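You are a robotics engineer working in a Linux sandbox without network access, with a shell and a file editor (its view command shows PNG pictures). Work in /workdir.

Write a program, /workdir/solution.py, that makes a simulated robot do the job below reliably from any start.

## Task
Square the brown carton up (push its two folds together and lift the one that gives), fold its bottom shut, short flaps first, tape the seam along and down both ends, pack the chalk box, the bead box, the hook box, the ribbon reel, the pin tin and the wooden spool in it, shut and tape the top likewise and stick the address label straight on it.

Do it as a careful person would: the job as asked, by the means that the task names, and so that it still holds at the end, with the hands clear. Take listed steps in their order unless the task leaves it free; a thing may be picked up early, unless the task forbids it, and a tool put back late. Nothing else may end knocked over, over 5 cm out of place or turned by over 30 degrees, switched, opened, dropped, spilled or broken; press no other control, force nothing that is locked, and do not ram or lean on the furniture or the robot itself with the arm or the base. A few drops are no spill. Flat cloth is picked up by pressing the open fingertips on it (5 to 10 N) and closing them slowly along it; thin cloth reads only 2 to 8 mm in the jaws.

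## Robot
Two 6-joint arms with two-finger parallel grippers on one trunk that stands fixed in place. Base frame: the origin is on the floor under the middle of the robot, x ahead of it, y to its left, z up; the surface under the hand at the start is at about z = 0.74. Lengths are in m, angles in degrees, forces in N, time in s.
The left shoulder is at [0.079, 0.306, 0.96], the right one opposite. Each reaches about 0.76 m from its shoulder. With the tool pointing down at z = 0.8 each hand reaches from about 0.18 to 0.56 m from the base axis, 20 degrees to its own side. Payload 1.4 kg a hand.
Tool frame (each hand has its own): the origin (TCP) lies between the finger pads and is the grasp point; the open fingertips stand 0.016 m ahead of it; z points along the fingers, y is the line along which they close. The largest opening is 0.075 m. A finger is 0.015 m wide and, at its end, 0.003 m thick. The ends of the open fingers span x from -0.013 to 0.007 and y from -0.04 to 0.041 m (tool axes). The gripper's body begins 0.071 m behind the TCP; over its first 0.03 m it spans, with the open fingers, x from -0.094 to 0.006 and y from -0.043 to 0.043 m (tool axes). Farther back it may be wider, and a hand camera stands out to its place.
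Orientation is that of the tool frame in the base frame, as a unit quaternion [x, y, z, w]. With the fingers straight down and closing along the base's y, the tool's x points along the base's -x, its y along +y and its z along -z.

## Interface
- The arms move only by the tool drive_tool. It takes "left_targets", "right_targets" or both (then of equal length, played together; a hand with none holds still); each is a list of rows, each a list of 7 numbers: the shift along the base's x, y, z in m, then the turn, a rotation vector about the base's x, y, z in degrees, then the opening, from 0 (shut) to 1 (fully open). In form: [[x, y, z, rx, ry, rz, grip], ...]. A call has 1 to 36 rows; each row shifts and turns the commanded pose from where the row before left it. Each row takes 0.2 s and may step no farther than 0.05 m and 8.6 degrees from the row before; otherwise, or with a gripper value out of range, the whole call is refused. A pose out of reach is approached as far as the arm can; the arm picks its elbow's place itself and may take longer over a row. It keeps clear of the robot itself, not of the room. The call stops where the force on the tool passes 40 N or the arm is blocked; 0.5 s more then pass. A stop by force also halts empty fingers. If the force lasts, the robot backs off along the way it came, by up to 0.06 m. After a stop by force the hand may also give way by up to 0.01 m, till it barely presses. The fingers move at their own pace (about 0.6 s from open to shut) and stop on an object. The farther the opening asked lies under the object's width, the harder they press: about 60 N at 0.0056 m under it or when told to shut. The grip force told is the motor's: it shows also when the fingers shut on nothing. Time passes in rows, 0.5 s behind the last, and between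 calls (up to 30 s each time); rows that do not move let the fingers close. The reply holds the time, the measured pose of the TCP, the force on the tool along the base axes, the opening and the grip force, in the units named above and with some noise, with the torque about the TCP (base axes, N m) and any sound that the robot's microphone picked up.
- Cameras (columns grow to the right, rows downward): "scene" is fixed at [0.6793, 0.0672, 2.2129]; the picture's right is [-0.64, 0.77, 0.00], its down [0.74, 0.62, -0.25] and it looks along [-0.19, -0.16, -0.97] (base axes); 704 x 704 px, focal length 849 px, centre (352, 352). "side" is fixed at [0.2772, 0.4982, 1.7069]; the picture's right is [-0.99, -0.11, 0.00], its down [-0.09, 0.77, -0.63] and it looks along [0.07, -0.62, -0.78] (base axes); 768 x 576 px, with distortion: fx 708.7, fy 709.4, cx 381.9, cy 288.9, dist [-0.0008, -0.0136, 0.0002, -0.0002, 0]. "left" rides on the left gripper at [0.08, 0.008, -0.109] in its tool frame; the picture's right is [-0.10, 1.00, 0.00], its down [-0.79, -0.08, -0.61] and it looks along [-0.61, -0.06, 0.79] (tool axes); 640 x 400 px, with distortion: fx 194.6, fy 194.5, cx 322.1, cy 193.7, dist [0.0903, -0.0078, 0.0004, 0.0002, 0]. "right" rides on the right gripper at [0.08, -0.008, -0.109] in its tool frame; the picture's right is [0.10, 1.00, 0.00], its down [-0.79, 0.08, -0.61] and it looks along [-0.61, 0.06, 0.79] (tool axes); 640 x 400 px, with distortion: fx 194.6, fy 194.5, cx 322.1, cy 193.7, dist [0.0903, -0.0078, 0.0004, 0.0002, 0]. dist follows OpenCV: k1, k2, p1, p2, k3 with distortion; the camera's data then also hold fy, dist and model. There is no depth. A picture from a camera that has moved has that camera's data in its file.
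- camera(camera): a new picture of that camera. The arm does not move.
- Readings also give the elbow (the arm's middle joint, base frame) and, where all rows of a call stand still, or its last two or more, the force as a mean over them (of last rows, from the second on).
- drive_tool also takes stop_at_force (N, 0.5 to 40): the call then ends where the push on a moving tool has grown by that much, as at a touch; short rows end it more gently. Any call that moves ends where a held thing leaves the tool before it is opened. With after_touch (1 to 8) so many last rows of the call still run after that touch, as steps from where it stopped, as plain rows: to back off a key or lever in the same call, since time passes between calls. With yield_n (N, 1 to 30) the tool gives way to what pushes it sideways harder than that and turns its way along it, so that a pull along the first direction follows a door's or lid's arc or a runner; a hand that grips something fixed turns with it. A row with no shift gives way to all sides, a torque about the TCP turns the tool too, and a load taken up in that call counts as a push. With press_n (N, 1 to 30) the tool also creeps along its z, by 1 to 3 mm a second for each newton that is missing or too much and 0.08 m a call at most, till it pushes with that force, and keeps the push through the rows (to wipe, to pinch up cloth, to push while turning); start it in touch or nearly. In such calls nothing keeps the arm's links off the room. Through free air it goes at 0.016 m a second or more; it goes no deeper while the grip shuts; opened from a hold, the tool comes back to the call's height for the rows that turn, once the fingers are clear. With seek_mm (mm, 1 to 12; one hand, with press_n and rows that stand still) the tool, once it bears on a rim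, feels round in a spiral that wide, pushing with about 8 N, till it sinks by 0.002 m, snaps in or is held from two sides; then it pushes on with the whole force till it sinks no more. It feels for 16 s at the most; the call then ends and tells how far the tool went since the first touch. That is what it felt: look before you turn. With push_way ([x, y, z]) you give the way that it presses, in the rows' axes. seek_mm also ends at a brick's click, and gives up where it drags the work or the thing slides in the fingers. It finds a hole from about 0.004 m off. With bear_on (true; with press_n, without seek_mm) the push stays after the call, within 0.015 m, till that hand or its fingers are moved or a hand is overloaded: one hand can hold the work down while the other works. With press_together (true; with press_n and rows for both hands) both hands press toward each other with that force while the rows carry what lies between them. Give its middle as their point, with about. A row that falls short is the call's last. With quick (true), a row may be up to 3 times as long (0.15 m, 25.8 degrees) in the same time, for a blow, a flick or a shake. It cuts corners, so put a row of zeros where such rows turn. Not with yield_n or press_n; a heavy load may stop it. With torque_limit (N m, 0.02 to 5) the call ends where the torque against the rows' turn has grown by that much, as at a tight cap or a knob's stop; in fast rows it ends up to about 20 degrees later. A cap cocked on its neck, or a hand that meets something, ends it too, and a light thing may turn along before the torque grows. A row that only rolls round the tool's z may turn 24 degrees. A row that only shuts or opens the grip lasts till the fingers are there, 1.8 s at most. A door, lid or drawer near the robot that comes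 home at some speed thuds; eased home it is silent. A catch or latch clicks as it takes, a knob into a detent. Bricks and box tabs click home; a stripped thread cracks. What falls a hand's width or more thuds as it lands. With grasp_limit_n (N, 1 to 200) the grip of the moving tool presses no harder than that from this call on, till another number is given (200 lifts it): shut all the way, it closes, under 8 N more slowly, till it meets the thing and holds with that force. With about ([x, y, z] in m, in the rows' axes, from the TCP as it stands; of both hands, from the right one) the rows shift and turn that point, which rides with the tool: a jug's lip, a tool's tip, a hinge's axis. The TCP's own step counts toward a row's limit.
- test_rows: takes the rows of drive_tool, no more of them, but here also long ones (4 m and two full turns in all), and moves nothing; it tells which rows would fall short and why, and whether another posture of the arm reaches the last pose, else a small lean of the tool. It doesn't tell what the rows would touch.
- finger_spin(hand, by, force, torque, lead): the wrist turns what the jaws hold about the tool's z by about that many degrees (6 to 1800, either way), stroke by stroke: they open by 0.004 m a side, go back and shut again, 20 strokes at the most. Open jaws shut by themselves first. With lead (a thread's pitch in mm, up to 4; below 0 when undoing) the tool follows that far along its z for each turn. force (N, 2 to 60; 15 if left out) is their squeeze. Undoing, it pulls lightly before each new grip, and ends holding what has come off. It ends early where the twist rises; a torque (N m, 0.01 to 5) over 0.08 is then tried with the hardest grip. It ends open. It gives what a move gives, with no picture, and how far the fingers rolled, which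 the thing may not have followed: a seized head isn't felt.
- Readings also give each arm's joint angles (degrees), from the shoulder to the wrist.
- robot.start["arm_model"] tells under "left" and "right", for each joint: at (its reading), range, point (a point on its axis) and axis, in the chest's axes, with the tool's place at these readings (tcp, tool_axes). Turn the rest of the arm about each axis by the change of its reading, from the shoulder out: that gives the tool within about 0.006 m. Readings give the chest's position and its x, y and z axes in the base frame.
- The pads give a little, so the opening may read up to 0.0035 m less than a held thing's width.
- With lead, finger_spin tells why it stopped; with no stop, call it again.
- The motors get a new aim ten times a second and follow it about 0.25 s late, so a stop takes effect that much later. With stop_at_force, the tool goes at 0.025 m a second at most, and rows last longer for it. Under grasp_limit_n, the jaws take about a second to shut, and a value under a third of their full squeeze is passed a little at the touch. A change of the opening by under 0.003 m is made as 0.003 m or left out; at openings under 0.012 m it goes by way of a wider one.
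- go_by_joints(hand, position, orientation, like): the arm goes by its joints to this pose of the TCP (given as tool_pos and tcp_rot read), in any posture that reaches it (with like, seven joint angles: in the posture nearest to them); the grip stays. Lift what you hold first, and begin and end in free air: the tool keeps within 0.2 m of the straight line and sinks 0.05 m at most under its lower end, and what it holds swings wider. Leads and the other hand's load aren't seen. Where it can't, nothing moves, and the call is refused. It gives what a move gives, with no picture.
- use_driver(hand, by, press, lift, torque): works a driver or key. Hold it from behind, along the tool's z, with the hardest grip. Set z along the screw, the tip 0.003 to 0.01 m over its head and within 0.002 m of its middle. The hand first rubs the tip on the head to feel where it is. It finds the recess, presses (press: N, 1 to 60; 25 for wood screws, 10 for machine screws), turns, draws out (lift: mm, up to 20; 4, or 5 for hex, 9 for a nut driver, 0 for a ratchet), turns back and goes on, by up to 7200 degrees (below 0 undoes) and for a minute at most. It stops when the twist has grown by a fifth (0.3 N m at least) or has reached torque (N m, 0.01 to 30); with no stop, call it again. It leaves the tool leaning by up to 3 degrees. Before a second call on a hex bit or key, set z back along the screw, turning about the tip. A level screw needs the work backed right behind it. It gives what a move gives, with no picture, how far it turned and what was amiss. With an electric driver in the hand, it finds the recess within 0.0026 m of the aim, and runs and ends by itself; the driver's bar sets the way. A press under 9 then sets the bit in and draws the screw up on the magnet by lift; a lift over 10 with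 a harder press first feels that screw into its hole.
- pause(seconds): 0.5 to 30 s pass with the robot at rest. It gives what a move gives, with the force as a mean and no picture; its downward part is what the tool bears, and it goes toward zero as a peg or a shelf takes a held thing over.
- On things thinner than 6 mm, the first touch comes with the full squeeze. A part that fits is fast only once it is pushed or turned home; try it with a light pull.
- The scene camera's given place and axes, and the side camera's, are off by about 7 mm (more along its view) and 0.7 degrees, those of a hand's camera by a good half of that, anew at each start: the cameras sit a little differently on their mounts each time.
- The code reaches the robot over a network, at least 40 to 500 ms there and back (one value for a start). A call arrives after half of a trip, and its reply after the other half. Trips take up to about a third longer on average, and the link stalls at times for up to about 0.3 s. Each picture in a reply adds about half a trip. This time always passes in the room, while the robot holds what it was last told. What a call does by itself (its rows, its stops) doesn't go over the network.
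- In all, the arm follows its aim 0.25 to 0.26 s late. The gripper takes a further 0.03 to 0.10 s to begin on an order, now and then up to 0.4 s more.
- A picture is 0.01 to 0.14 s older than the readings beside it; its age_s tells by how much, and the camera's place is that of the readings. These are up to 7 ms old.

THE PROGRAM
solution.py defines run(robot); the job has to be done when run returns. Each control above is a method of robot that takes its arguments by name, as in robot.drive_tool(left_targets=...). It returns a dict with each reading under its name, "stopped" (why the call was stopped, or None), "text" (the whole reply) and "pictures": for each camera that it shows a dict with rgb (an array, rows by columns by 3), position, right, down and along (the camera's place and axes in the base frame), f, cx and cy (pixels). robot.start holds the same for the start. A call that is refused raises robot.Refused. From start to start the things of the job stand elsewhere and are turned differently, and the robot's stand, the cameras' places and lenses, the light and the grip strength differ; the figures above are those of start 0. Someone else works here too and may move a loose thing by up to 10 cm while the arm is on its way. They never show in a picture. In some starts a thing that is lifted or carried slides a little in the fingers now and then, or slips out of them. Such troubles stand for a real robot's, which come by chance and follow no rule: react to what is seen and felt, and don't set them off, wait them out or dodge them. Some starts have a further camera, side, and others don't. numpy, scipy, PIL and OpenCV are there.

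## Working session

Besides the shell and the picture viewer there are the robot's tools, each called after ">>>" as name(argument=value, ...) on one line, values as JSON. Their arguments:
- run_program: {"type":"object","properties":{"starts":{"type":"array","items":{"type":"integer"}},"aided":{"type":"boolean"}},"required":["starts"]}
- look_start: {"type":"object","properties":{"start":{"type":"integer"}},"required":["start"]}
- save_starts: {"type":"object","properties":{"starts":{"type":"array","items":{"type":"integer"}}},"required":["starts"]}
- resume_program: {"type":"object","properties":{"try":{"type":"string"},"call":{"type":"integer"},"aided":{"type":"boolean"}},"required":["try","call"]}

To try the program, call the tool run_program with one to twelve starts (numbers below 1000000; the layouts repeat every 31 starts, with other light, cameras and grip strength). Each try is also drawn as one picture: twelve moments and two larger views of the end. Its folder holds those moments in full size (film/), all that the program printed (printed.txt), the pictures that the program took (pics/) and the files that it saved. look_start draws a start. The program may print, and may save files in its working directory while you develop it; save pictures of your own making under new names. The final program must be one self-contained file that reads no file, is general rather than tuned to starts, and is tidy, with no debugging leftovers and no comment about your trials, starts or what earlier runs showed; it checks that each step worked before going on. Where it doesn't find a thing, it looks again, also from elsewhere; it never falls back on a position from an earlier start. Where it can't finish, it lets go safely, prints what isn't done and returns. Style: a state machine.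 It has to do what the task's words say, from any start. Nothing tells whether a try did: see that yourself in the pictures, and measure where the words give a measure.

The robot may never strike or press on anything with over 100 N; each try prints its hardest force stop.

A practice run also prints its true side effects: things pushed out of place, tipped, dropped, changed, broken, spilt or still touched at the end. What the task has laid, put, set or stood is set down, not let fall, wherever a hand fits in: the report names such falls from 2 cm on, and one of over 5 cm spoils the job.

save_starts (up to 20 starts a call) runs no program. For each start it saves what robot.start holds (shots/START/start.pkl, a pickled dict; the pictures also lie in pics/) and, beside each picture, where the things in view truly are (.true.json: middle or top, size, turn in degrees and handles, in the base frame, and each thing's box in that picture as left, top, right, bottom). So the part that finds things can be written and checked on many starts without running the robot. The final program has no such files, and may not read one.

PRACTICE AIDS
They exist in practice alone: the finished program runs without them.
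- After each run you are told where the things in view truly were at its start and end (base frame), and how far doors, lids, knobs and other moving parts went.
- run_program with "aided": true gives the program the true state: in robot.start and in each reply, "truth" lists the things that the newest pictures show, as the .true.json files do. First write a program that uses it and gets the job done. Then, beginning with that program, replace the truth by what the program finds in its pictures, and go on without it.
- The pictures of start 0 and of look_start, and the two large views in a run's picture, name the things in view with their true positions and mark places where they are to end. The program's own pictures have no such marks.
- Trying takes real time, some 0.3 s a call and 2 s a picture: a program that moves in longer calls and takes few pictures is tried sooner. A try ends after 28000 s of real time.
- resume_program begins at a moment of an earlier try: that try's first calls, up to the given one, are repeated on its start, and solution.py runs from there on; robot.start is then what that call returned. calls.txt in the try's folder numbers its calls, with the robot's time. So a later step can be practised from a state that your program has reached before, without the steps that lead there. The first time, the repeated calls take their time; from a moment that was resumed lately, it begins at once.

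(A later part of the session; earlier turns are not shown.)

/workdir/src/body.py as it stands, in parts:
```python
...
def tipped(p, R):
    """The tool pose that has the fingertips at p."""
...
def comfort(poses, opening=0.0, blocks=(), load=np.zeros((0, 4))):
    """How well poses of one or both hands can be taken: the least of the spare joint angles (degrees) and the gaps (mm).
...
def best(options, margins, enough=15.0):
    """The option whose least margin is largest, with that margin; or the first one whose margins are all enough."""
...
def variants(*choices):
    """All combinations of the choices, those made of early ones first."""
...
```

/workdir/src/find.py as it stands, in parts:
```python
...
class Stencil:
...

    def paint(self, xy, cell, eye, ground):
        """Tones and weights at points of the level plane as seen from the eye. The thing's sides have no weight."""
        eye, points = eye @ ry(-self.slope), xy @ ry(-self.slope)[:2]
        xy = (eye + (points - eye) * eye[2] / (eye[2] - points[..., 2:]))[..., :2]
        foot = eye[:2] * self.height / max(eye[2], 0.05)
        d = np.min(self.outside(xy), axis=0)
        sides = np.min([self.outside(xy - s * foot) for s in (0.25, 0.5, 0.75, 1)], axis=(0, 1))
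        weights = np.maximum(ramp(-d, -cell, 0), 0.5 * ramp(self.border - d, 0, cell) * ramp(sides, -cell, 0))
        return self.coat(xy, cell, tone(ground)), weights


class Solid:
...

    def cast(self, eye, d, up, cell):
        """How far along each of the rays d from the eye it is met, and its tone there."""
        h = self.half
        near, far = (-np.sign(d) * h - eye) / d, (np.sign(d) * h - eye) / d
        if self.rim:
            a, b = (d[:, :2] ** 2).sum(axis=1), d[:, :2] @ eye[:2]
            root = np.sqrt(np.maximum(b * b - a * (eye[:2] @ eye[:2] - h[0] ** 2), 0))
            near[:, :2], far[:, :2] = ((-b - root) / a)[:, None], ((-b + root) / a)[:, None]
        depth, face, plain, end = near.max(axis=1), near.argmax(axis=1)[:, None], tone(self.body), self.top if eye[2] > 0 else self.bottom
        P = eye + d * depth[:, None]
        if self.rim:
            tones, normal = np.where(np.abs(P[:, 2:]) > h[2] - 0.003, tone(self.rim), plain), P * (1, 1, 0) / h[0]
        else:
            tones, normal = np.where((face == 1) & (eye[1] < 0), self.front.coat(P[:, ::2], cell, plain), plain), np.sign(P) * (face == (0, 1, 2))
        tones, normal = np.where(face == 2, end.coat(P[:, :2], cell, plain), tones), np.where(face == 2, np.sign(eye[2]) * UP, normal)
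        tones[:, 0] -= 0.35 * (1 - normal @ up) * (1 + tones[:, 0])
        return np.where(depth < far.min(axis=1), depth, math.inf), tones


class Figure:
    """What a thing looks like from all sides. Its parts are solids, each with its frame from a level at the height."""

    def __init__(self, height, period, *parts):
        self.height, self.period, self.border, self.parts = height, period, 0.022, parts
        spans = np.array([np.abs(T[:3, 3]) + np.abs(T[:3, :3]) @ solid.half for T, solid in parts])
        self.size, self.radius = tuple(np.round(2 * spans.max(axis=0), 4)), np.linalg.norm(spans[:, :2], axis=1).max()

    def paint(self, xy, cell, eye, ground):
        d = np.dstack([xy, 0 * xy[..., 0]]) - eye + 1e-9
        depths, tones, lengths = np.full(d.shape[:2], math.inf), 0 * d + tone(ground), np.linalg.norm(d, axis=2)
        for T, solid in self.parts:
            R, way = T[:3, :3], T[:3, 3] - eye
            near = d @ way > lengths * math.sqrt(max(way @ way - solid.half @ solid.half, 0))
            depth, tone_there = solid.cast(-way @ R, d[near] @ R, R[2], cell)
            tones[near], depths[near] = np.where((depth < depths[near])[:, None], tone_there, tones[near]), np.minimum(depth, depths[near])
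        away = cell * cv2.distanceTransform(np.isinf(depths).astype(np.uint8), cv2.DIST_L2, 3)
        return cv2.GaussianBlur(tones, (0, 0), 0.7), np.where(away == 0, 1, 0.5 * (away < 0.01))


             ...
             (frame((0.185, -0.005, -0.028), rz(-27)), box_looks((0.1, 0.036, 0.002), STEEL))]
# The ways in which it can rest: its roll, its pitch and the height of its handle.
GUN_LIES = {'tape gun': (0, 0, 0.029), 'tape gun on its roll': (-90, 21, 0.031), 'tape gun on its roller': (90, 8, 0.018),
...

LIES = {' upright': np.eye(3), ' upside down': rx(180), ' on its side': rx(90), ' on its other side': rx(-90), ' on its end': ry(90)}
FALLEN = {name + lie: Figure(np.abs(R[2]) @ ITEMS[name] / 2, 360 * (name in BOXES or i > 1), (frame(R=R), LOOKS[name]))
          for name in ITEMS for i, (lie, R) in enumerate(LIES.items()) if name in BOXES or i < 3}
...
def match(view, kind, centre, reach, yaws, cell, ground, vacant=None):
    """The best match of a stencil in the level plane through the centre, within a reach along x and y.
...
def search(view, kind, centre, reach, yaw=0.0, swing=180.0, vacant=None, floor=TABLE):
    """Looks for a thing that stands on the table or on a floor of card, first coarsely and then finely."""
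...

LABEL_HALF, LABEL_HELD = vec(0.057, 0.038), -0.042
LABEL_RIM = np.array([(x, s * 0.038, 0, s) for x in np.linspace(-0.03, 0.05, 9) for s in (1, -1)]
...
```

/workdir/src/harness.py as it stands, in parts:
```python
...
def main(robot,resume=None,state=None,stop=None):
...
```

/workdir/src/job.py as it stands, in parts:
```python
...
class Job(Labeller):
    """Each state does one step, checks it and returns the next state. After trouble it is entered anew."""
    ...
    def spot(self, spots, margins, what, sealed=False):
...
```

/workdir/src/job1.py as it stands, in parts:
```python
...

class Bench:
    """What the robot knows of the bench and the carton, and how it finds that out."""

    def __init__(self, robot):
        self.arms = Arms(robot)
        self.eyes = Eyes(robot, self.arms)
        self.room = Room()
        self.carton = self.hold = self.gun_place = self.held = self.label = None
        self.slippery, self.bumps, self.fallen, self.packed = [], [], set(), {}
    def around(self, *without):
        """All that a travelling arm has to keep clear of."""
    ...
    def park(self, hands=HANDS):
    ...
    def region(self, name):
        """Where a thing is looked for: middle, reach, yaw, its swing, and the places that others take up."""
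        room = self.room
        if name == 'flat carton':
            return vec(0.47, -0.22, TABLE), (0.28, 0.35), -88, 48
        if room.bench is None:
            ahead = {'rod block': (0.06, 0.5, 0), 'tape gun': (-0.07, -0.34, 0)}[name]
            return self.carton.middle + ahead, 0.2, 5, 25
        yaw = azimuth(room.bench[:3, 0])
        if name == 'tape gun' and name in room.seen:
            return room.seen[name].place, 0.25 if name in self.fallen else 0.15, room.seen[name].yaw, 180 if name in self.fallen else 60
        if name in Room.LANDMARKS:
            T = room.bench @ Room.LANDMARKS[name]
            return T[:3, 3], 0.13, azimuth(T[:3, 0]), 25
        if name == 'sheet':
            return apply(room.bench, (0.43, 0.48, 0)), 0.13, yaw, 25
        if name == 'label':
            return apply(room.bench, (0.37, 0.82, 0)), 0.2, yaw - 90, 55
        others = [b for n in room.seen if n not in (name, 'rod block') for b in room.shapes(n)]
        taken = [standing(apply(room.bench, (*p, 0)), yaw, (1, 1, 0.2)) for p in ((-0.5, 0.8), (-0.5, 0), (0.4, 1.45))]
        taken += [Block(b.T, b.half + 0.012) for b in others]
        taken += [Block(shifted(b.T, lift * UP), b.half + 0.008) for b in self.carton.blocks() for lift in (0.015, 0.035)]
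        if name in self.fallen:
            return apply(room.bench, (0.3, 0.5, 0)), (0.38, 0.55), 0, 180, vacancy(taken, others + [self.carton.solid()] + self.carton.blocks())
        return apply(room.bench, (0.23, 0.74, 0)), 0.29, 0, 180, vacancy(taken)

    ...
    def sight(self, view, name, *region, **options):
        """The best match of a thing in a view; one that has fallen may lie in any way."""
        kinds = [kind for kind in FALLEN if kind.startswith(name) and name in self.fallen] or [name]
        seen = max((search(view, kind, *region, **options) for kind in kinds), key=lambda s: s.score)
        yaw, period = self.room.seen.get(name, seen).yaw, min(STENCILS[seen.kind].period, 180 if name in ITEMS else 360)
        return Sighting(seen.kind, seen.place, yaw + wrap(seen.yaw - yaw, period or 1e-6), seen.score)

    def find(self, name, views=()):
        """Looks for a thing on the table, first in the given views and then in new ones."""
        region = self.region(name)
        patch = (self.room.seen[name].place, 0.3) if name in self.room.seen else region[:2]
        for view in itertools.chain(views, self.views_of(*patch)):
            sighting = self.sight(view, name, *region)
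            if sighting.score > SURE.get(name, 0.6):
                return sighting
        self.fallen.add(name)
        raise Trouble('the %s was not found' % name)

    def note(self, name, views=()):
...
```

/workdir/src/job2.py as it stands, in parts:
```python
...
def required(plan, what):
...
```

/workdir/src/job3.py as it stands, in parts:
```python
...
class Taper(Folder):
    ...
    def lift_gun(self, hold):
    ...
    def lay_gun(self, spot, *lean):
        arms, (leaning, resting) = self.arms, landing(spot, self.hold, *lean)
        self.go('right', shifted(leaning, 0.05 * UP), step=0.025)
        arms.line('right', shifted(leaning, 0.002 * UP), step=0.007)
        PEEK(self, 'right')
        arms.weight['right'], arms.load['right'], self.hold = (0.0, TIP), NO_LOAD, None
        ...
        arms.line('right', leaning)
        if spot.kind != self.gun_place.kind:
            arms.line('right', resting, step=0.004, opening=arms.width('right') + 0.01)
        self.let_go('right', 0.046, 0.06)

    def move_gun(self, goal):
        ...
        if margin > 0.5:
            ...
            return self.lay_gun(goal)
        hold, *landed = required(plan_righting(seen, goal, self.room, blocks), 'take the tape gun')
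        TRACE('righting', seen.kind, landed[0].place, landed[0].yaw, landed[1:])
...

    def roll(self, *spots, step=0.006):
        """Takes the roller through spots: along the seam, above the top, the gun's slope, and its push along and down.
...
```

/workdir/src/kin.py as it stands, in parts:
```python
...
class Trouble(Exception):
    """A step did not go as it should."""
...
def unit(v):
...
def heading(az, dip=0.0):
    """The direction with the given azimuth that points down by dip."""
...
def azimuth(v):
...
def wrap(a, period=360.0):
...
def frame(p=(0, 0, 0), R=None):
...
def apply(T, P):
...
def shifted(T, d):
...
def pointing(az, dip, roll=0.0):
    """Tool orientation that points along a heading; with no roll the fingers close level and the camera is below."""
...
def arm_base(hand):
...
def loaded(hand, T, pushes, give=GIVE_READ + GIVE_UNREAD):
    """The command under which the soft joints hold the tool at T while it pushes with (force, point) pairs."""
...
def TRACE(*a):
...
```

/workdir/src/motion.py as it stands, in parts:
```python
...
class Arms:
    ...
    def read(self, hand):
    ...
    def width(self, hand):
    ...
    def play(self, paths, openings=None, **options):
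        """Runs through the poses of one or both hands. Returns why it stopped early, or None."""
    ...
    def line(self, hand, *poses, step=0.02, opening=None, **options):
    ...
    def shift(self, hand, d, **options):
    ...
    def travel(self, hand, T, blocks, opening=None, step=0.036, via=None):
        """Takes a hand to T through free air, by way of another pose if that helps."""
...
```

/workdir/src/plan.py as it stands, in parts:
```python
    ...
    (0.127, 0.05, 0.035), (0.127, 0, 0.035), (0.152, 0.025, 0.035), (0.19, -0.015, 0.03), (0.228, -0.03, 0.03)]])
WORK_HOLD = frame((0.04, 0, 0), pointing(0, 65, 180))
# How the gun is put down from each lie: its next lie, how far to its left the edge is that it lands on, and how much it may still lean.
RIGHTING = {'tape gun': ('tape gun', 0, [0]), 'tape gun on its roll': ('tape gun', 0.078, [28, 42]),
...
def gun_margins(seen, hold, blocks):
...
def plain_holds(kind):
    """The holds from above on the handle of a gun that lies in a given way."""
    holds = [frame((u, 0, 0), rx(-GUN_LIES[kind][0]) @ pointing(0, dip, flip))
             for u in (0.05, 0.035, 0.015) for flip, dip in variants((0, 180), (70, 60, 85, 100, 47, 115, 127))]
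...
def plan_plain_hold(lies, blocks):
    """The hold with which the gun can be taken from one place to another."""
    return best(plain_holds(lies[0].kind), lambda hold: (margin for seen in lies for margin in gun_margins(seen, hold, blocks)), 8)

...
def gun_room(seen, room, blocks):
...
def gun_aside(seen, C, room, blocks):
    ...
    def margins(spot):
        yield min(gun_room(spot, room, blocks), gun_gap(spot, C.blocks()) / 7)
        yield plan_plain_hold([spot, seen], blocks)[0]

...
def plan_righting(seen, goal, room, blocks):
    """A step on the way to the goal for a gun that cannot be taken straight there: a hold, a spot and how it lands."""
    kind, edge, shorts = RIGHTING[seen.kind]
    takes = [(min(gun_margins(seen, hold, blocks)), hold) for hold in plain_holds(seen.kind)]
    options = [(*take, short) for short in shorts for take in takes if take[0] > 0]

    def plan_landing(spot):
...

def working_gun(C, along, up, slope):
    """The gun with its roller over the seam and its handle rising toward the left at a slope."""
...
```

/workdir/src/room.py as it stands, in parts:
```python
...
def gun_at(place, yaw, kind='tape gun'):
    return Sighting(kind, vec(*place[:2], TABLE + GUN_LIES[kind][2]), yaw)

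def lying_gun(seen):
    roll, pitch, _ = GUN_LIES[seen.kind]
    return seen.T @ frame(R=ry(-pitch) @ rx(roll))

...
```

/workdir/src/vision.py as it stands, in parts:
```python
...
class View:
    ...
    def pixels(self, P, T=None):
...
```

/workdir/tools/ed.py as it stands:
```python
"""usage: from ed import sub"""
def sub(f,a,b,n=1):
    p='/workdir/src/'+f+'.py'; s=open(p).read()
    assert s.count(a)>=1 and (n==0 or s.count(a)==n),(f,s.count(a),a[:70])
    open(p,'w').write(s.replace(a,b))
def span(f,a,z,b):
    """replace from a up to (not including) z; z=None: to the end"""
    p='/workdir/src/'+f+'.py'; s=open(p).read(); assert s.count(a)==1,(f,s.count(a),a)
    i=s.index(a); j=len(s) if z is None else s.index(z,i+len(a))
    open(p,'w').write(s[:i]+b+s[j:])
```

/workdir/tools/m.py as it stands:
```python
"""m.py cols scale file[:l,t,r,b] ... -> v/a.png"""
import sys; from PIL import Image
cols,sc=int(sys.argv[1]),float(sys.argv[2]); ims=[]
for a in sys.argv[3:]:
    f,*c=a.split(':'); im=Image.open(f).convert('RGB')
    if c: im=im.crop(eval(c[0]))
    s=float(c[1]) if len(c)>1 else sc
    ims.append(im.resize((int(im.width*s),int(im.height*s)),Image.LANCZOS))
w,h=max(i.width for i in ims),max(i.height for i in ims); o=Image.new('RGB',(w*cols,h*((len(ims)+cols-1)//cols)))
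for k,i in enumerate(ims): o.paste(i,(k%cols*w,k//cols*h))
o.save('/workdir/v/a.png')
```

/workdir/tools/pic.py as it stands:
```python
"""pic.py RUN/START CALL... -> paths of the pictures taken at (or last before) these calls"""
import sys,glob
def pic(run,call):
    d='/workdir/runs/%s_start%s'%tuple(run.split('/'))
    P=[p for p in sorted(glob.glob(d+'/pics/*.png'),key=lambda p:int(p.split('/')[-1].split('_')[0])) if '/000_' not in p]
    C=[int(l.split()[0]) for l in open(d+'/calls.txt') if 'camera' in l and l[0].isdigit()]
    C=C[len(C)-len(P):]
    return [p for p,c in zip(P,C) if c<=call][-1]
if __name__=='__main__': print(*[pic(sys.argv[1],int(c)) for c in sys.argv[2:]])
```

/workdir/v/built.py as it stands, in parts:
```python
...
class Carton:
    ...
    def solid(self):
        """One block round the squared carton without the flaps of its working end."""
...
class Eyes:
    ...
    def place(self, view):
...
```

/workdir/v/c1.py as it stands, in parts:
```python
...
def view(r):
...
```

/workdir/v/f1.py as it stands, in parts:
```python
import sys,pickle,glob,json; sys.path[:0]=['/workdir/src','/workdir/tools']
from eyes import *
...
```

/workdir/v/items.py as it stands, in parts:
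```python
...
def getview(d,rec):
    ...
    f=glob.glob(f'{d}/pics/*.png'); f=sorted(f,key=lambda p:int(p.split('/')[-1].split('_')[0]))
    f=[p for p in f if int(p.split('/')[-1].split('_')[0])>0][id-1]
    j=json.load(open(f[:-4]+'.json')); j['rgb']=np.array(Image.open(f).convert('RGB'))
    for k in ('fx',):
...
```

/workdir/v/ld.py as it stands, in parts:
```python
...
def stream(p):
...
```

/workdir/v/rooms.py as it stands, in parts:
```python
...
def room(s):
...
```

>>> resume_program(try="102_start5", call=278)

```text
start 5: the program crashed; ended at 453 s after 1 calls; force stops 0; side effects: np gun is still touched; picture: runs/103_start5/film.png
truly, at the start (base frame, m): brown carton middle [0.447, -0.19, 0.742], turned -91.0 degrees; chalk box middle [0.33, 0.073, 0.752], turned 42.0 degrees; brown carton inside top [0.402, -0.189, 0.818], turned -91.0 degrees; bead box middle [0.535, 0.138, 0.757], turned -88.0 degrees; hook box middle [0.371, -0.019, 0.75], turned -128.0 degrees; ribbon reel middle [0.392, 0.196, 0.754], turned 91.0 degrees; pin tin middle [0.503, -0.002, 0.753], turned -73.0 degrees; wooden spool middle [0.616, -0.055, 0.76], turned 162.0 degrees; address label middle [0.657, 0.072, 0.815], turned -93.0 degrees; cone holder middle [0.379, 0.443, 0.757], turned -93.0 degrees; cone holder middle [0.375, 0.383, 0.757], turned -93.0 degrees; cone holder middle [0.372, 0.323, 0.757], turned -93.0 degrees; felt pad middle [0.383, 0.519, 0.744], turned -93.0 degrees; cone holder middle [0.369, 0.263, 0.757], turned -93.0 degrees; brown carton left bottom flap middle [0.362, -0.153, 0.748], turned to 0.0 degrees (shut 90.0, open 0.0); brown carton front bottom flap middle [0.358, -0.188, 0.742], turned to 0.0 degrees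 (shut 90.0, open 0.0)
truly, at the end (base frame, m): brown carton middle [0.576, -0.112, 0.909], turned -44.0 degrees; chalk box middle [0.33, 0.073, 0.752], turned 42.0 degrees; bead box middle [0.535, 0.138, 0.757], turned -88.0 degrees; hook box middle [0.369, 0.034, 0.75], turned -136.0 degrees; ribbon reel middle [0.392, 0.196, 0.754], turned 91.0 degrees; pin tin middle [0.5, -0.001, 0.753], turned -73.0 degrees; wooden spool middle [0.416, 0.053, 0.76], turned -158.0 degrees; address label middle [0.657, 0.072, 0.815], turned -93.0 degrees; red tape gun middle [0.333, -0.31, 1.036], turned -85.0 degrees; brown carton left top flap middle [0.432, -0.09, 0.846], turned to -1.4 degrees (shut 90.0, open 0.0); brown carton left wall middle [0.492, -0.03, 0.846], turned to 88.1 degrees (shut 90.0, open 0.0); brown carton front top flap middle [0.514, -0.176, 0.909], turned to -1.0 degrees (shut 90.0, open 0.0); brown carton left bottom flap middle [0.552, -0.022, 0.843], turned to 87.9 degrees (shut 90.0, open 0.0); brown carton front bottom flap middle [0.631, -0.052, 0.886], turned to 36.7 degrees (shut 90.0, open 0.0); brown carton back top flap middle [0.504, -0.166, 0.756], turned to 0.6 degrees (shut 90.0, open 0.0); brown carton back wall middle [0.566, -0.102, 0.756], turned to 91.9 degrees (shut 90.0, open 0.0)
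truly, parts that move: brown carton left bottom flap turns from 90 (shut) to 0 (open) degrees: 0 at the start, 0 to 89.5 on the way, 87.9 at the end; brown carton front bottom flap turns from 90 (shut) to 0 (open) degrees: 0 at the start, 0 to 42.8 on the way, 36.7 at the end; brown carton front top flap turns from 90 (shut) to 0 (open) degrees: 1.5 at the start, -1 to 1.5 on the way, -1 at the end; brown carton right wall turns from 90 (shut) to 0 (open) degrees: 87.7 at the start, 87.4 to 89.2 on the way, 88.1 at the end; brown carton right bottom flap turns from 90 (shut) to 0 (open) degrees: 90.6 at the start, 88.9 to 90.6 on the way, 88.9 at the end; brown carton back bottom flap turns from 90 (shut) to 0 (open) degrees: 43.2 at the start, 39.9 to 43.2 on the way, 39.9 at the end; brown carton back wall turns from 90 (shut) to 0 (open) degrees: 92.3 at the start, 91.9 to 92.6 on the way, 91.9 at the end; brown carton left wall turns from 90 (shut) to 0 (open) degrees: 87.4 at the start, 87.4 to 89.2 on the way, 88.1 at the end
Traceback (most recent call last):
  File "/workdir/src/job.py", line 317, in run
    job.run(job.survey)
    ~~~~~~~^^^^^^^^^^^^
  File "/workdir/src/job.py", line 306, in run
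    CHECKPOINT(self, state)
    ^^^^^^^^^^
NameError: name 'CHECKPOINT' is not defined
```

```bash
cd /workdir; cat > v/e1.py <<'E'
import sys; sys.path.insert(0,'/workdir/tools')
from ed import *
sub('plan','def working_gun(','''def plan_drag(tops, gain, blocks):
    """How a hand presses on one of the tops of a thing that cannot be taken, and the way that it draws it.

    The gain tells how much better off the thing is after a shift."""
    way = max((DRAG * heading(az) for az in range(0, 360, 15)), key=gain)

    def margins(option):
        for d in (0 * way, 0.035 * UP, way):
            yield comfort({option[0]: shifted(option[1], d)}, 0, blocks)

    return best([(hand, tipped(p, pointing(azimuth(p - arm_base(hand)) + swing, dip, roll)), way) for hand in HANDS[::-1] for p in tops
                 for dip, swing, roll in variants((55, 42, 70, 30, 20), (0, -25, 25, -50, 50), (0, 90, -90))], margins, 5)


def plan_gun_drag(seen, goal, room, blocks):
    G = lying_gun(seen)
    tops = [apply(G, (u, v, 0)) + np.abs(G[2, 1:3]) @ half * UP for u, v, *half in
            ((0.04, 0, 0.011, 0.016), (0.128, 0.026, 0.053, 0.028), (-0.04, 0, 0.011, 0.016))]
    tops.append(tops[1] + 0.036 * abs(G[2, 2]) * heading(azimuth(arm_base('right') - tops[1])))

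    def gain(way):
        return 2 * min(gun_room(gun_at(seen.place + way, seen.yaw, seen.kind), room, blocks), 25) - 1000 * math.dist(seen.place + way, goal.place + (0.08, 0.08, 0))

    return plan_drag(tops, gain, blocks)


def working_gun(''')
sub('plan',"WORK_HOLD = frame((0.04, 0, 0), pointing(0, 65, 180))\n","WORK_HOLD, DRAG = frame((0.04, 0, 0), pointing(0, 65, 180)), 0.08\n")
span('job3',"        hold, *landed = required","    def roll(",'''        margin, righting = plan_righting(seen, goal, self.room, blocks)
        if margin > 0.5:
            TRACE('righting', seen.kind, seen.place, seen.yaw, righting[1].place, righting[1].yaw, righting[2:])
            self.lift_gun(righting[0])
            self.lay_gun(*righting[1:])
        else:
            TRACE('drag', seen.kind, seen.place, seen.yaw)
            self.fallen.add('tape gun')
            self.drag(*required(plan_gun_drag(seen, goal, self.room, blocks), 'take the tape gun'), 8)
        self.park()
        self.note('tape gun')

    def drag(self, hand, T, way, force):
        """Presses the fingertips on a thing at T and draws it along."""
        self.go(hand, shifted(T, 0.035 * UP), 0)
        pushes = [(shifted(T, share * way), force * (0.4 * min(5 * share, 1) * unit(way) - UP)) for share in (0, 0.2, 1)]
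        self.arms.line(hand, T, *[loaded(hand, P, [(push, apply(P, TIP))]) for P, push in pushes], step=0.007)
        PEEK(self, hand)
        self.arms.line(hand, shifted(T, way), shifted(T, way + 0.035 * UP), step=0.012)

''')
E
python3 v/e1.py; cat > tools/exp.sh <<'X'
#!/bin/bash
# exp.sh resume module : solution stub that runs src/<module>.f
cat > /workdir/solution.py <<E
import sys; sys.path.insert(0,'/workdir/src')
def run(robot):
    import harness,$2; harness.main(robot,'$1',$2.f)
E
X
chmod +x tools/exp.sh; cat > src/x_drop.py <<'E'
from job import *
import builtins
def f(self):
    rng=np.random.default_rng(SEED); n=[0]
    def tape_seam():
        n[0]+=1; arms=self.arms
        if n[0]>N: raise ValueError('enough')
        T=working_gun(self.carton,0.155,-0.055,88)@self.hold; run=arms.run; got=[]
        arms.run=lambda paths:got.append(paths['right']); arms.travel('right',T,self.around(),step=0.025); del arms.run
        k=int(len(got[0])*rng.uniform(0.35,1)); arms.run({'right':got[0][:k]}); arms.play({'right':got[0][k-1:k+1]},{'right':0.045}); arms.play({'right':[arms.cmd['right']]*5},{'right':0})
        raise Trouble('dropped at %d/%d'%(k,len(got[0])))
    Job.tape_seam=lambda s:tape_seam()
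    mg=Job.move_gun
    def move(s,goal): g=s.room.seen['tape gun']; print('Done move',g.kind[8:],g.place[:2].round(3),round(g.yaw),round(g.score,2)); return mg(s,goal)
    Job.move_gun=move
    import job; job.TRIES=40
    gu=Job.regroup; c=[0,0]
    def regroup(s,st):
        c[0]=c[0]+1 if c[1]==n[0] else 0; c[1]=n[0]
        if c[0]>2: raise ValueError('stuck')
        return gu(s,st)
    Job.regroup=regroup
    return self.tape
SEED,N=1,6
E
tools/exp.sh 101_start31/$(grep "== tape" runs/101_start31/trace.txt | head -1 | awk '{print $4}') x_drop; cat solution.py; grep "== tape " runs/101_*/trace.txt | awk '{print $1,$4}' | sed 's/runs.//; s/.trace.txt:==//' | tr '\n' ' '
```

```text
import sys; sys.path.insert(0,'/workdir/src')
def run(robot):
    import harness,x_drop; harness.main(robot,'101_start31/254',x_drop.f)
101_start31 254 101_start31 704 101_start32 289 101_start32 781 101_start37 313 101_start37 792 101_start42 249 101_start42 312 101_start42 802 101_start43 279 101_start43 737 101_start45 285 101_start45 824 
```

>>> resume_program(try="101_start31", call=254)

```text
start 31: the program ran to its end; ended at 802 s after 107 calls; force stops 0; side effects: none; picture: runs/104_start31/film.png
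truly, at the start (base frame, m): brown carton middle [0.423, -0.264, 0.742], turned -107.0 degrees; chalk box middle [0.294, -0.007, 0.752], turned 137.0 degrees; brown carton inside top [0.38, -0.251, 0.818], turned -107.0 degrees; bead box middle [0.376, -0.071, 0.757], turned 95.0 degrees; hook box middle [0.298, 0.081, 0.75], turned -151.0 degrees; ribbon reel middle [0.388, 0.104, 0.754], turned 149.0 degrees; pin tin middle [0.472, 0.024, 0.753], turned 16.0 degrees; wooden spool middle [0.301, -0.103, 0.76], turned 169.0 degrees; address label middle [0.65, -0.001, 0.815], turned -119.0 degrees; cone holder middle [0.348, 0.375, 0.757], turned -97.0 degrees; cone holder middle [0.341, 0.316, 0.757], turned -97.0 degrees; felt pad middle [0.357, 0.451, 0.744], turned -97.0 degrees; cone holder middle [0.334, 0.256, 0.757], turned -97.0 degrees; brown carton left bottom flap middle [0.352, -0.205, 0.748], turned to 0.0 degrees (shut 90.0, open 0.0); thread guide bar middle [0.44, 0.405, 0.746], turned -97.0 degrees; brown carton front bottom flap middle [0.338, -0.238, 0.742], turned to 0.0 degrees (shut 90.0, open 0.0)
truly, at the end (base frame, m): brown carton middle [0.405, -0.222, 0.866], turned -53.0 degrees; chalk box middle [0.294, -0.007, 0.752], turned 137.0 degrees; brown carton inside top [0.467, -0.177, 0.911], turned -53.0 degrees; bead box middle [0.376, -0.068, 0.757], turned 94.0 degrees; hook box middle [0.298, 0.081, 0.75], turned -151.0 degrees; ribbon reel middle [0.388, 0.104, 0.754], turned 149.0 degrees; pin tin middle [0.472, 0.024, 0.753], turned 16.0 degrees; wooden spool middle [0.369, 0.04, 0.76], turned 129.0 degrees; address label middle [0.65, -0.001, 0.815], turned -119.0 degrees; brown carton right bottom flap middle [0.514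, -0.237, 0.914], turned to 89.2 degrees (shut 90.0, open 0.0); brown carton front bottom flap middle [0.427, -0.207, 0.945], turned to 44.0 degrees (shut 90.0, open 0.0); brown carton right wall middle [0.536, -0.269, 0.866], turned to 87.4 degrees (shut 90.0, open 0.0); brown carton left bottom flap middle [0.424, -0.121, 0.914], turned to 89.3 degrees (shut 90.0, open 0.0); brown carton left wall middle [0.402, -0.089, 0.866], turned to 87.4 degrees (shut 90.0, open 0.0); brown carton back bottom flap middle [0.511, -0.152, 0.945], turned to 43.2 degrees (shut 90.0, open 0.0); brown carton right top flap middle [0.535, -0.268, 0.782], turned to 1.1 degrees (shut 90.0, open 0.0)
truly, parts that move: brown carton left bottom flap turns from 90 (shut) to 0 (open) degrees: 0 at the start, 0 to 164 on the way, 89.3 at the end; brown carton front bottom flap turns from 90 (shut) to 0 (open) degrees: 0 at the start, -4.1 to 84 on the way, 44 at the end; brown carton left wall turns from 90 (shut) to 0 (open) degrees: 2 at the start, 2 to 90 on the way, 87.4 at the end; brown carton back bottom flap turns from 90 (shut) to 0 (open) degrees: 0 at the start, -11 to 82.1 on the way, 43.2 at the end; brown carton left top flap turns from 90 (shut) to 0 (open) degrees: 0 at the start, 0 to 0.2 on the way, 0.2 at the end; brown carton back wall turns from 90 (shut) to 0 (open) degrees: 178 at the start, 90 to 178 on the way, 92.6 at the end; brown carton front top flap turns from 90 (shut) to 0 (open) degrees: 0 at the start, -0.1 to 0.8 on the way, -0 at the end; brown carton back top flap turns from 90 (shut) to 0 (open) degrees: 0 at the start, 0 to 3.5 on the way, 1.4 at the end
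@257 tape: dropped at 25/38
@268 Done move  [ 0.536 -0.598] 93 0.94
@292 tape: dropped at 38/40
@314 tape: the tape gun was not found
@336 tape: the tape gun was not found
@358 tape: the tape gun was not found
@358 CRASH   File "/workdir/src/job.py", line 305, in run
    state, upset = self.regroup(state), False
                   ~~~~~~~~~~~~^^^^^^^
  File "/workdir/src/x_drop.py", line 20, in regroup
    if c[0]>2: raise ValueError('stuck')
               ^^^^^^^^^^^^^^^^^^^^^^^^^
ValueError: stuck

END call 361 t788 cpu179 mem158
```

```bash
cd /workdir; tools/tr.sh 104/31 292 314 t | grep see@ | cut -c1-70; p(){ python3 tools/pic.py "$@"; }; python3 tools/m.py 2 1 $(p 104/31 301):0,100,704,600 $(p 104/31 303)
```

```text
  see@302 tape gun scene 0.38 None None
  see@302 tape gun on its roll scene 0.35 None None
  see@302 tape gun on its roller scene 0.32 None None
  see@302 tape gun upside down scene 0.29 None None
  see@304 tape gun right 0.43 None None
  see@304 tape gun on its roll right 0.35 None None
  see@304 tape gun on its roller right 0.40 None None
  see@304 tape gun upside down right 0.38 None None
  see@305 tape gun scene 0.38 None None
  see@305 tape gun on its roll scene 0.36 None None
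  see@305 tape gun on its roller scene 0.32 None None
  see@305 tape gun upside down scene 0.29 None None
  see@307 tape gun right 0.38 None None
  see@307 tape gun on its roll right 0.34 None None
  see@307 tape gun on its roller right 0.30 None None
  see@307 tape gun upside down right 0.28 None None
  see@308 tape gun scene 0.37 None None
  see@308 tape gun on its roll scene 0.36 None None
  see@308 tape gun on its roller scene 0.31 None None
  see@308 tape gun upside down scene 0.29 None None
  see@310 tape gun right 0.41 None None
  see@310 tape gun on its roll right 0.30 None None
  see@310 tape gun on its roller right 0.25 None None
  see@310 tape gun upside down right 0.38 None None
  see@311 tape gun scene 0.32 None None
  see@311 tape gun on its roll scene 0.36 None None
  see@311 tape gun on its roller scene 0.35 None None
  see@311 tape gun upside down scene 0.30 None None
  see@313 tape gun right 0.40 None None
  see@313 tape gun on its roll right 0.34 None None
  see@313 tape gun on its roller right 0.37 None None
  see@313 tape gun upside down right 0.32 None None
  see@314 tape gun scene 0.38 None None
  see@314 tape gun on its roll scene 0.37 None None
  see@314 tape gun on its roller scene 0.32 None None
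  see@314 tape gun upside down scene 0.29 None None
```

View /workdir/v/a.png

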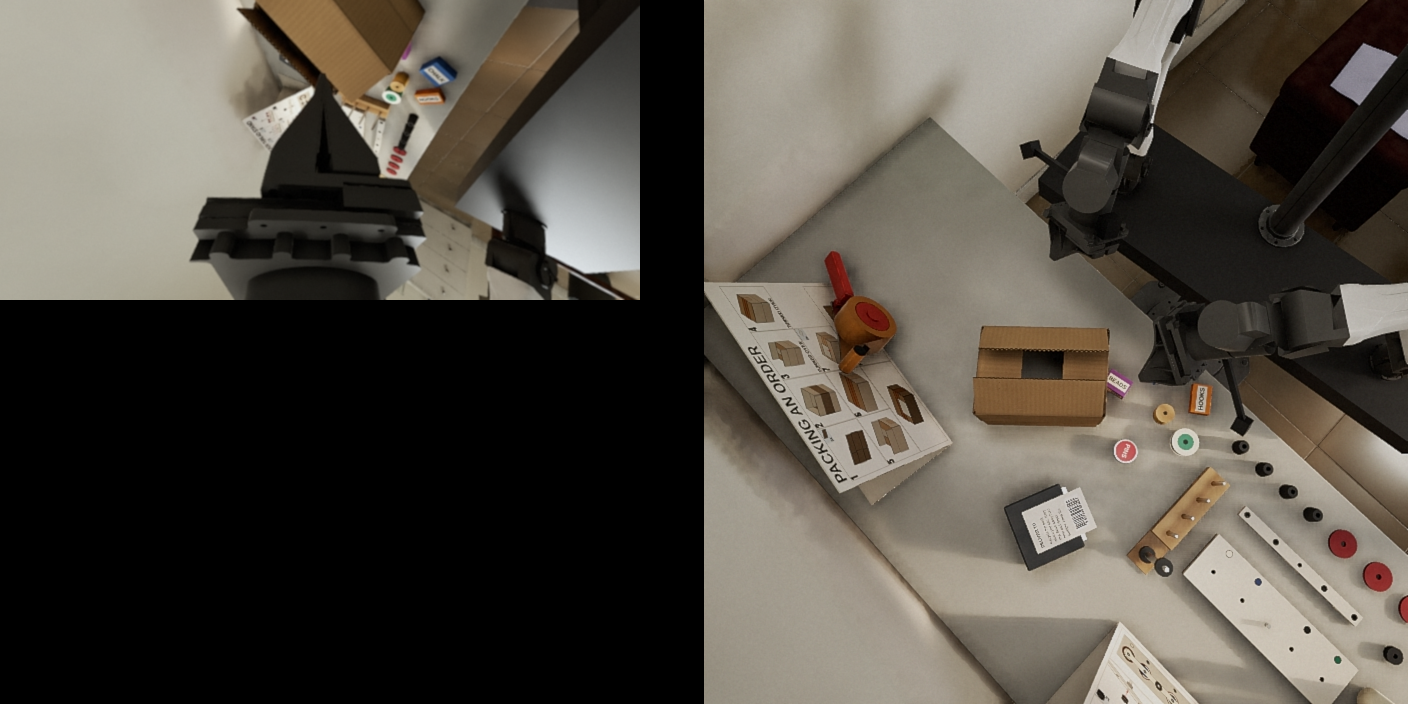

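```bash
cd /workdir; cat > v/e1.py <<'E'
import sys; sys.path.insert(0,'/workdir/tools')
from ed import *
span('find',"# The ways in which it can rest","LIES = {' upright'","""# Its roll and pitch in each of the ways in which it can rest on the table, and in which it can lean on something.
GUN_RESTS = {'tape gun': (0, 0), 'tape gun on its roll': (-90, 21), 'tape gun on its roller': (90, 8), 'tape gun upside down': (-180, 0)}
LEANING = {'leaning gun %d %d' % lie: lie for lie in itertools.product(range(-180, 180, 15), range(-80, 81, 8))}
GUN_LIES = {kind: frame(R=ry(-pitch) @ rx(roll)) for kind, (roll, pitch) in (GUN_RESTS | LEANING).items()}

""")
span('find',"FALLEN = {name + lie","SIZES = ","""FALLEN = {name + lie: Figure(360 * (name in BOXES or i > 1), (frame(R=R), LOOKS[name]))
          for name in ITEMS for i, (lie, R) in enumerate(LIES.items()) if name in BOXES or i < 3}
FALLEN |= {kind: Figure(360, *[(lie @ T, solid) for T, solid in GUN_PARTS]) for kind, lie in GUN_LIES.items()}
""")
span('find','class Figure:','    def paint(self, xy, cell, eye, ground):\n        d = ','''class Figure:
    """What a thing on the table looks like from all sides. Its parts are solids, each with its frame."""

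    def __init__(self, period, *parts):
        self.period, self.border, self.parts = period, 0.022, parts
        middles, halves = np.array([T[:3, 3] for T, _ in parts]), np.array([solid.extent(T[:3, :3]) for T, solid in parts])
        spans = np.abs(middles) + halves
        self.size, self.radius = tuple(np.round(2 * spans.max(axis=0), 4)), np.linalg.norm(spans[:, :2], axis=1).max()
        self.height = (halves - middles)[:, 2].max()

''')
sub('find','''    def cast(self''','''    def extent(self, R):
        """How far it reaches from its middle along each axis when it is turned by R."""
        return np.hypot(*R.T[:2]) * self.half[0] + np.abs(R[:, 2]) * self.half[2] if self.rim else np.abs(R) @ self.half

    def cast(self''')
sub('find','''LABEL_HALF, LABEL_HELD =''','''def search_leaning(view, centre, reach):
    """Looks for a tape gun that leans on something: among a few ways to lean first, then among the neighbours of the best."""
    def near(seen):
        lie = vec(*LEANING[seen.kind])
        for kind in [k for k in LEANING if np.abs(wrap(LEANING[k] - lie, 360)).max() < 16]:
            yield match(view, kind, vec(*seen.place[:2], TABLE + FALLEN[kind].height), 0.05, seen.yaw + np.arange(-15, 16, 3), 0.004, GREY)

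    def climb(seen):
        top = max(near(seen), key=lambda s: s.score)
        return top if top.kind == seen.kind else climb(top)

    rough = [match(view, kind, vec(*centre[:2], TABLE + FALLEN[kind].height), reach, range(0, 360, 10), 0.008, GREY)
             for kind, (roll, pitch) in LEANING.items() if roll % 45 == 0 and pitch % 24 == 0]
    return max(map(climb, sorted(rough, key=lambda s: -s.score)[:3]), key=lambda s: s.score)


LABEL_HALF, LABEL_HELD =''')
sub('room',"TABLE + GUN_LIES[kind][2]), yaw)","TABLE + STENCILS[kind].height), yaw)")
sub('room',"""    roll, pitch, _ = GUN_LIES[seen.kind]
    return seen.T @ frame(R=ry(-pitch) @ rx(roll))""","    return seen.T @ GUN_LIES[seen.kind]")
E
python3 v/e1.py; cat > v/t1.py <<'E'
from ld import *
from items import getview
print([(k,round(FALLEN[k].height,4)) for k in GUN_RESTS])
for d,ns in ((('104_start31',(302,304,307)),('101_start45',(834,))),(('104_start31',(310,313)),('099_start5',(264,248))))[int(sys.argv[1])]:
  d='/workdir/runs/'+d
  for n,r in {r[0]:r for r in stream(d+'/finds.pkl') if r[0] in ns and 'gun' in r[1]}.items():
    v=getview(d,r[4]); t=time.time(); S=search_leaning(v,r[2][0],0.25); print(n,v.camera,S.kind,S.place,S.yaw,round(S.score,2),round(time.time()-t),r[2][0])
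E
cd v; export OMP_NUM_THREADS=1; python3 t1.py 0 > /tmp/a & python3 t1.py 1; wait; cat /tmp/a
```

```text
[('tape gun', np.float64(0.029)), ('tape gun on its roll', np.float64(0.0308)), ('tape gun on its roller', np.float64(0.0187)), ('tape gun upside down', np.float64(0.026))]
310 scene leaning gun 105 8 [ 0.825 -0.543  0.762] 340.0 0.55 27 [ 0.625 -0.351  0.769]
313 scene leaning gun 0 -80 [ 1.013 -0.403  0.987] -11.0 0.87 17 [ 0.625 -0.351  0.769]
248 scene leaning gun 0 0 [ 0.357 -0.564  0.769] 30.0 0.94 23 [ 0.357 -0.568  0.797]
264 scene leaning gun -180 0 [ 0.48  -0.618  0.766] 107.0 0.83 23 [ 0.492 -0.498  0.797]
Still running in the background as job /tmp/bash_jobs.1000/9e4a90189fcc (pid 13060).
```

```bash
kill -- -$(cat /tmp/bash_jobs.1000/9e4a90189fcc/pid); cd /workdir; ls runs/104_start31/pics | grep png | head -5; sed -i 's/return top if top.kind == seen.kind else climb(top)/return climb(top, top.score) if top.score > score else seen/; s/    def climb(seen):/    def climb(seen, score=-1.0):/' src/find.py; head -3 v/items.py; grep -c camera runs/104_start31/calls.txt; ls runs/104_start31/pics/*.png | wc -l; grep -n "def wrap" -A3 src/kin.py
```

```text
293_right.png
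304_scene.png
305_left.png
306_right.png
307_scene.png
from ld import *
import json
from PIL import Image
145
52
91:def wrap(a, period=360.0):
92-    return (a + period / 2) % period - period / 2
93-
94-
```

```bash
cd /workdir/v; python3 - <<'E'
s=open('items.py').read()
s=s.replace("    f=[p for p in f if int(p.split('/')[-1].split('_')[0])>0][id-1]\n","    n=[int(p.split('/')[-1].split('_')[0]) for p in f]; f=[p for p,k in zip(f,n) if k>(n[0] if n[1]-n[0]!=1 else 0)][id-1]\n")
open('items.py','w').write(s)
E
sed -i "s/,('101_start45',(834,))),/,),/; s/,('099_start5',(264,248))))/,))/" t1.py; export OMP_NUM_THREADS=1; timeout 300 python3 t1.py 0 > /tmp/a & timeout 300 python3 t1.py 1; wait; cat /tmp/a
```

```text
[('tape gun', np.float64(0.029)), ('tape gun on its roll', np.float64(0.0308)), ('tape gun on its roller', np.float64(0.0187)), ('tape gun upside down', np.float64(0.026))]
310 right leaning gun -75 -48 [ 0.801 -0.327  0.914] 10.0 0.58 23 [ 0.625 -0.351  0.769]
313 right leaning gun -75 80 [ 0.497 -0.279  0.8  ] 194.0 0.72 32 [ 0.625 -0.351  0.769]
[('tape gun', np.float64(0.029)), ('tape gun on its roll', np.float64(0.0308)), ('tape gun on its roller', np.float64(0.0187)), ('tape gun upside down', np.float64(0.026))]
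302 scene leaning gun 30 -72 [ 0.561 -0.531  0.987] -2.0 0.64 20 [ 0.625 -0.351  0.769]
304 right leaning gun -90 56 [ 0.633 -0.171  0.794] 216.0 0.67 25 [ 0.625 -0.351  0.769]
307 right leaning gun -105 48 [ 0.493 -0.275  0.793] 228.0 0.67 32 [ 0.625 -0.351  0.769]
```

```bash
cd /workdir/v; cat > t1.py <<'E'
from ld import *
from items import getview
from PIL import Image
d='/workdir/runs/104_start31'; ims=[]
for n,r in {r[0]:r for r in stream(d+'/finds.pkl') if r[0] in (302,304,307,310,313) and 'gun' in r[1]}.items():
    v=getview(d,r[4]); t=time.time()
    if n==302: S=search_leaning(v,r[2][0],0.34); print(n,v.camera,S.kind,S.place,S.yaw,round(S.score,2),round(time.time()-t),r[2][0])
    s=search(v,S.kind,S.place,0.03,S.yaw,15); print(n,s.place,s.yaw,s.score)
    if n>302: ims.append(v.rgb)
Image.fromarray(np.vstack([np.hstack(ims[:2]),np.hstack(ims[2:])])).save('a.png')
E
timeout 300 python3 t1.py
```

```text
302 scene leaning gun -60 16 [ 0.541 -0.647  0.784] 63.0 0.84 21 [ 0.625 -0.351  0.769]
302 [ 0.543 -0.649  0.784] 63.8710275666394 0.8488264679908752
304 [ 0.545 -0.647  0.784] 63.967802124972565 0.6676367521286011
307 [ 0.583 -0.613  0.784] 49.45161837499751 0.14680889248847961
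310 [ 0.539 -0.647  0.784] 61.838761841642885 0.6538415551185608
313 [ 0.533 -0.644  0.784] 58.35487774164888 0.6655679941177368
```

View /workdir/v/a.png

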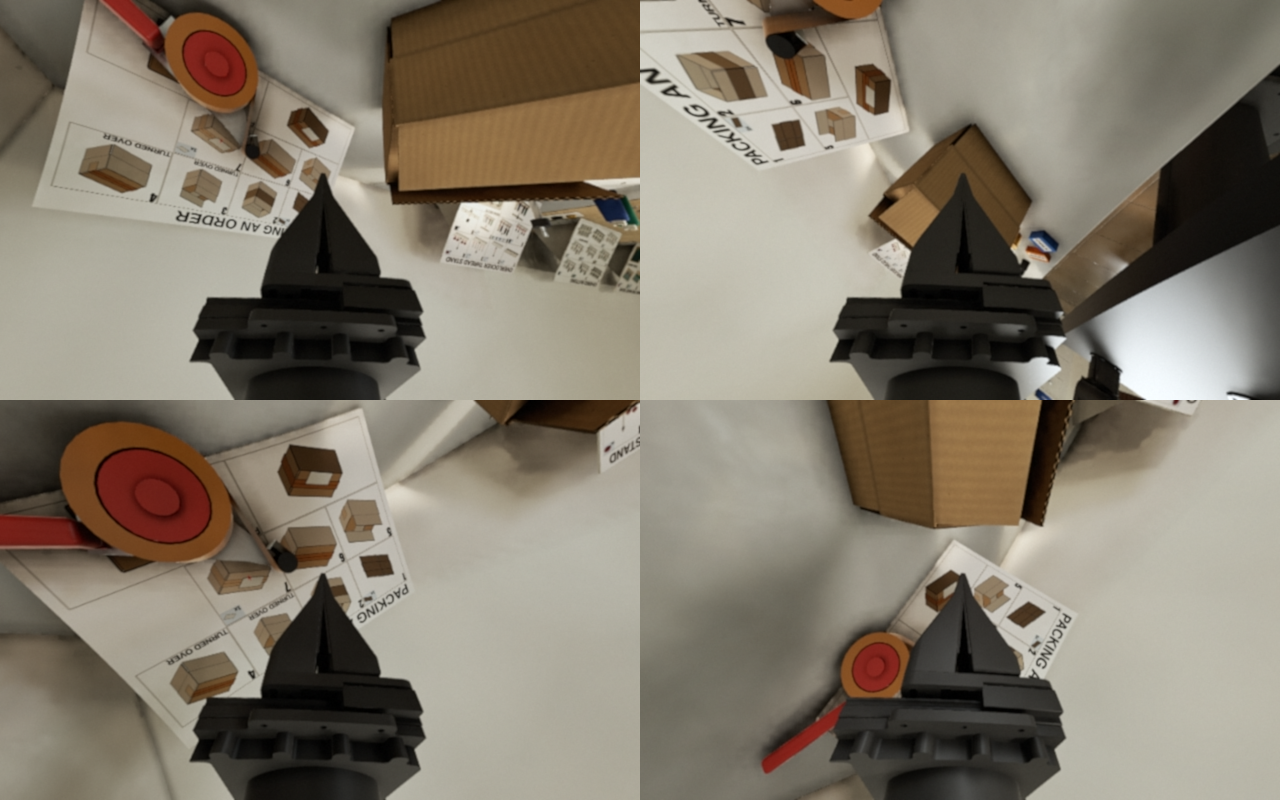

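```bash
cd /workdir; cat > v/e1.py <<'E'
import sys; sys.path.insert(0,'/workdir/tools')
from ed import *
sub('find',"range(-80, 81, 8)","range(-72, 73, 8)")
sub('find',"""    rough = [match(view, kind, vec(*centre[:2], TABLE + FALLEN[kind].height), reach, range(0, 360, 10), 0.008, GREY)
""","""    red = cv2.dilate(((view.warm > 0.45) & (view.green < -0.25)).astype(np.float32), None, iterations=12)
    rough = [match(view, kind, vec(*centre[:2], TABLE + FALLEN[kind].height), reach, range(0, 360, 10), 0.008, GREY,
                   lambda P, eye: view.read(red, view.pixels(P[None]))[0])
""")
sub('job1',"0.25 if name in self.fallen else 0.15","0.36 if name in self.fallen else 0.15")
sub('job1',"""        kinds = [kind for kind in FALLEN if kind.startswith(name) and name in self.fallen] or [name]
""","""        kinds = [kind for kind in FALLEN if kind.startswith(name) and name in self.fallen] or [name]
        kinds += [was.kind for n, was in self.room.seen.items() if n == name and was.kind in LEANING]
""")
sub('job1',"""            sighting = self.sight(view, name, *region)
""","""            sighting = self.sight(view, name, *region)
            if name == 'tape gun' and name in self.fallen and (sighting.score < 0.8 or sighting.kind in LEANING):
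                sighting = max(sighting, search_leaning(view, *region[:2]), key=lambda s: s.score - 0.08 * (s.kind in LEANING))
""")
sub('job1',"key=lambda s: s.score)\n        yaw, period","key=likelihood)\n        yaw, period")
sub('job1',"key=lambda s: s.score - 0.08 * (s.kind in LEANING))","key=likelihood)")
sub('job1',"class Bench:","""def likelihood(seen):
    return seen.score - 0.08 * (seen.kind in LEANING)


class Bench:""")
sub('plan',"rx(-GUN_LIES[kind][0])","rx(-GUN_RESTS[kind][0])")
sub('plan',"plain_holds(lies[0].kind)","plain_holds(lies[-1].kind)")
sub('plan',"plan_plain_hold([spot, seen], blocks)","plan_plain_hold([seen, spot], blocks)")
sub('plan',"""    kind, edge, shorts = RIGHTING[seen.kind]
    takes = [(min(gun_margins(seen, hold, blocks)), hold) for hold in plain_holds(seen.kind)]
    options = [(*take, short) for short in shorts for take in takes if take[0] > 0]
""","""    takes = {side: [(min(gun_margins(seen, hold, blocks)), hold) for hold in plain_holds(side)] for side in GUN_RESTS}
    margin, side = best(takes, lambda side: [max(take[0] for take in takes[side])], 1)
    if margin < 0:
        return margin, None
    kind, edge, shorts = RIGHTING[side]
    options = [(*take, short) for short in shorts for take in takes[side] if take[0] > 0]
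""")
sub('job3',"        if spot.kind != self.gun_place.kind:\n            arms.line('right', resting, step=0.004, opening=arms.width('right') + 0.01)\n",
"""        if any(lean):
            arms.line('right', resting, step=0.004, opening=arms.width('right') + 0.01)
        elif spot.kind == 'tape gun':
            self.fallen.discard(spot.kind)
""")
sub('plan',"""    tops = [apply(G, (u, v, 0)) + np.abs(G[2, 1:3]) @ half * UP for u, v, *half in
            ((0.04, 0, 0.011, 0.016), (0.128, 0.026, 0.053, 0.028), (-0.04, 0, 0.011, 0.016))]
    tops.append(tops[1] + 0.036 * abs(G[2, 2]) * heading(azimuth(arm_base('right') - tops[1])))
""","""    rises = np.abs([G[2, 1], G[2, 2], math.hypot(*G[2, :2])]) / (0.011, 0.016, 0.052)
    hub = apply(G, (0.128, 0.026, 0)) + UP / max(0.58 * rises[1], rises[2])
    tops = [apply(G, (u, 0, 0)) + UP / max(*rises[:2], 30) for u in (0.04, -0.04)]
    tops = [hub, hub + 0.036 * (abs(G[2, 2]) > 0.97) * heading(azimuth(arm_base('right') - hub)), *tops]
""")
E
python3 v/e1.py; grep -n "def read" -A6 src/vision.py; sed -i 's/c\[0\]>2/c[0]>1/' src/x_drop.py
```

```text
60:    def read(image, uv):
61-        uv = np.asarray(uv, np.float32)
62-        return cv2.remap(image, uv[..., 0], uv[..., 1], cv2.INTER_LINEAR, borderMode=cv2.BORDER_REPLICATE)
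63-
64-    def brown(self):
65-        return (ramp(self.warm, 0.2, 0.42) * ramp(self.green, -0.12, -0.05)).astype(np.float32)
66-
```

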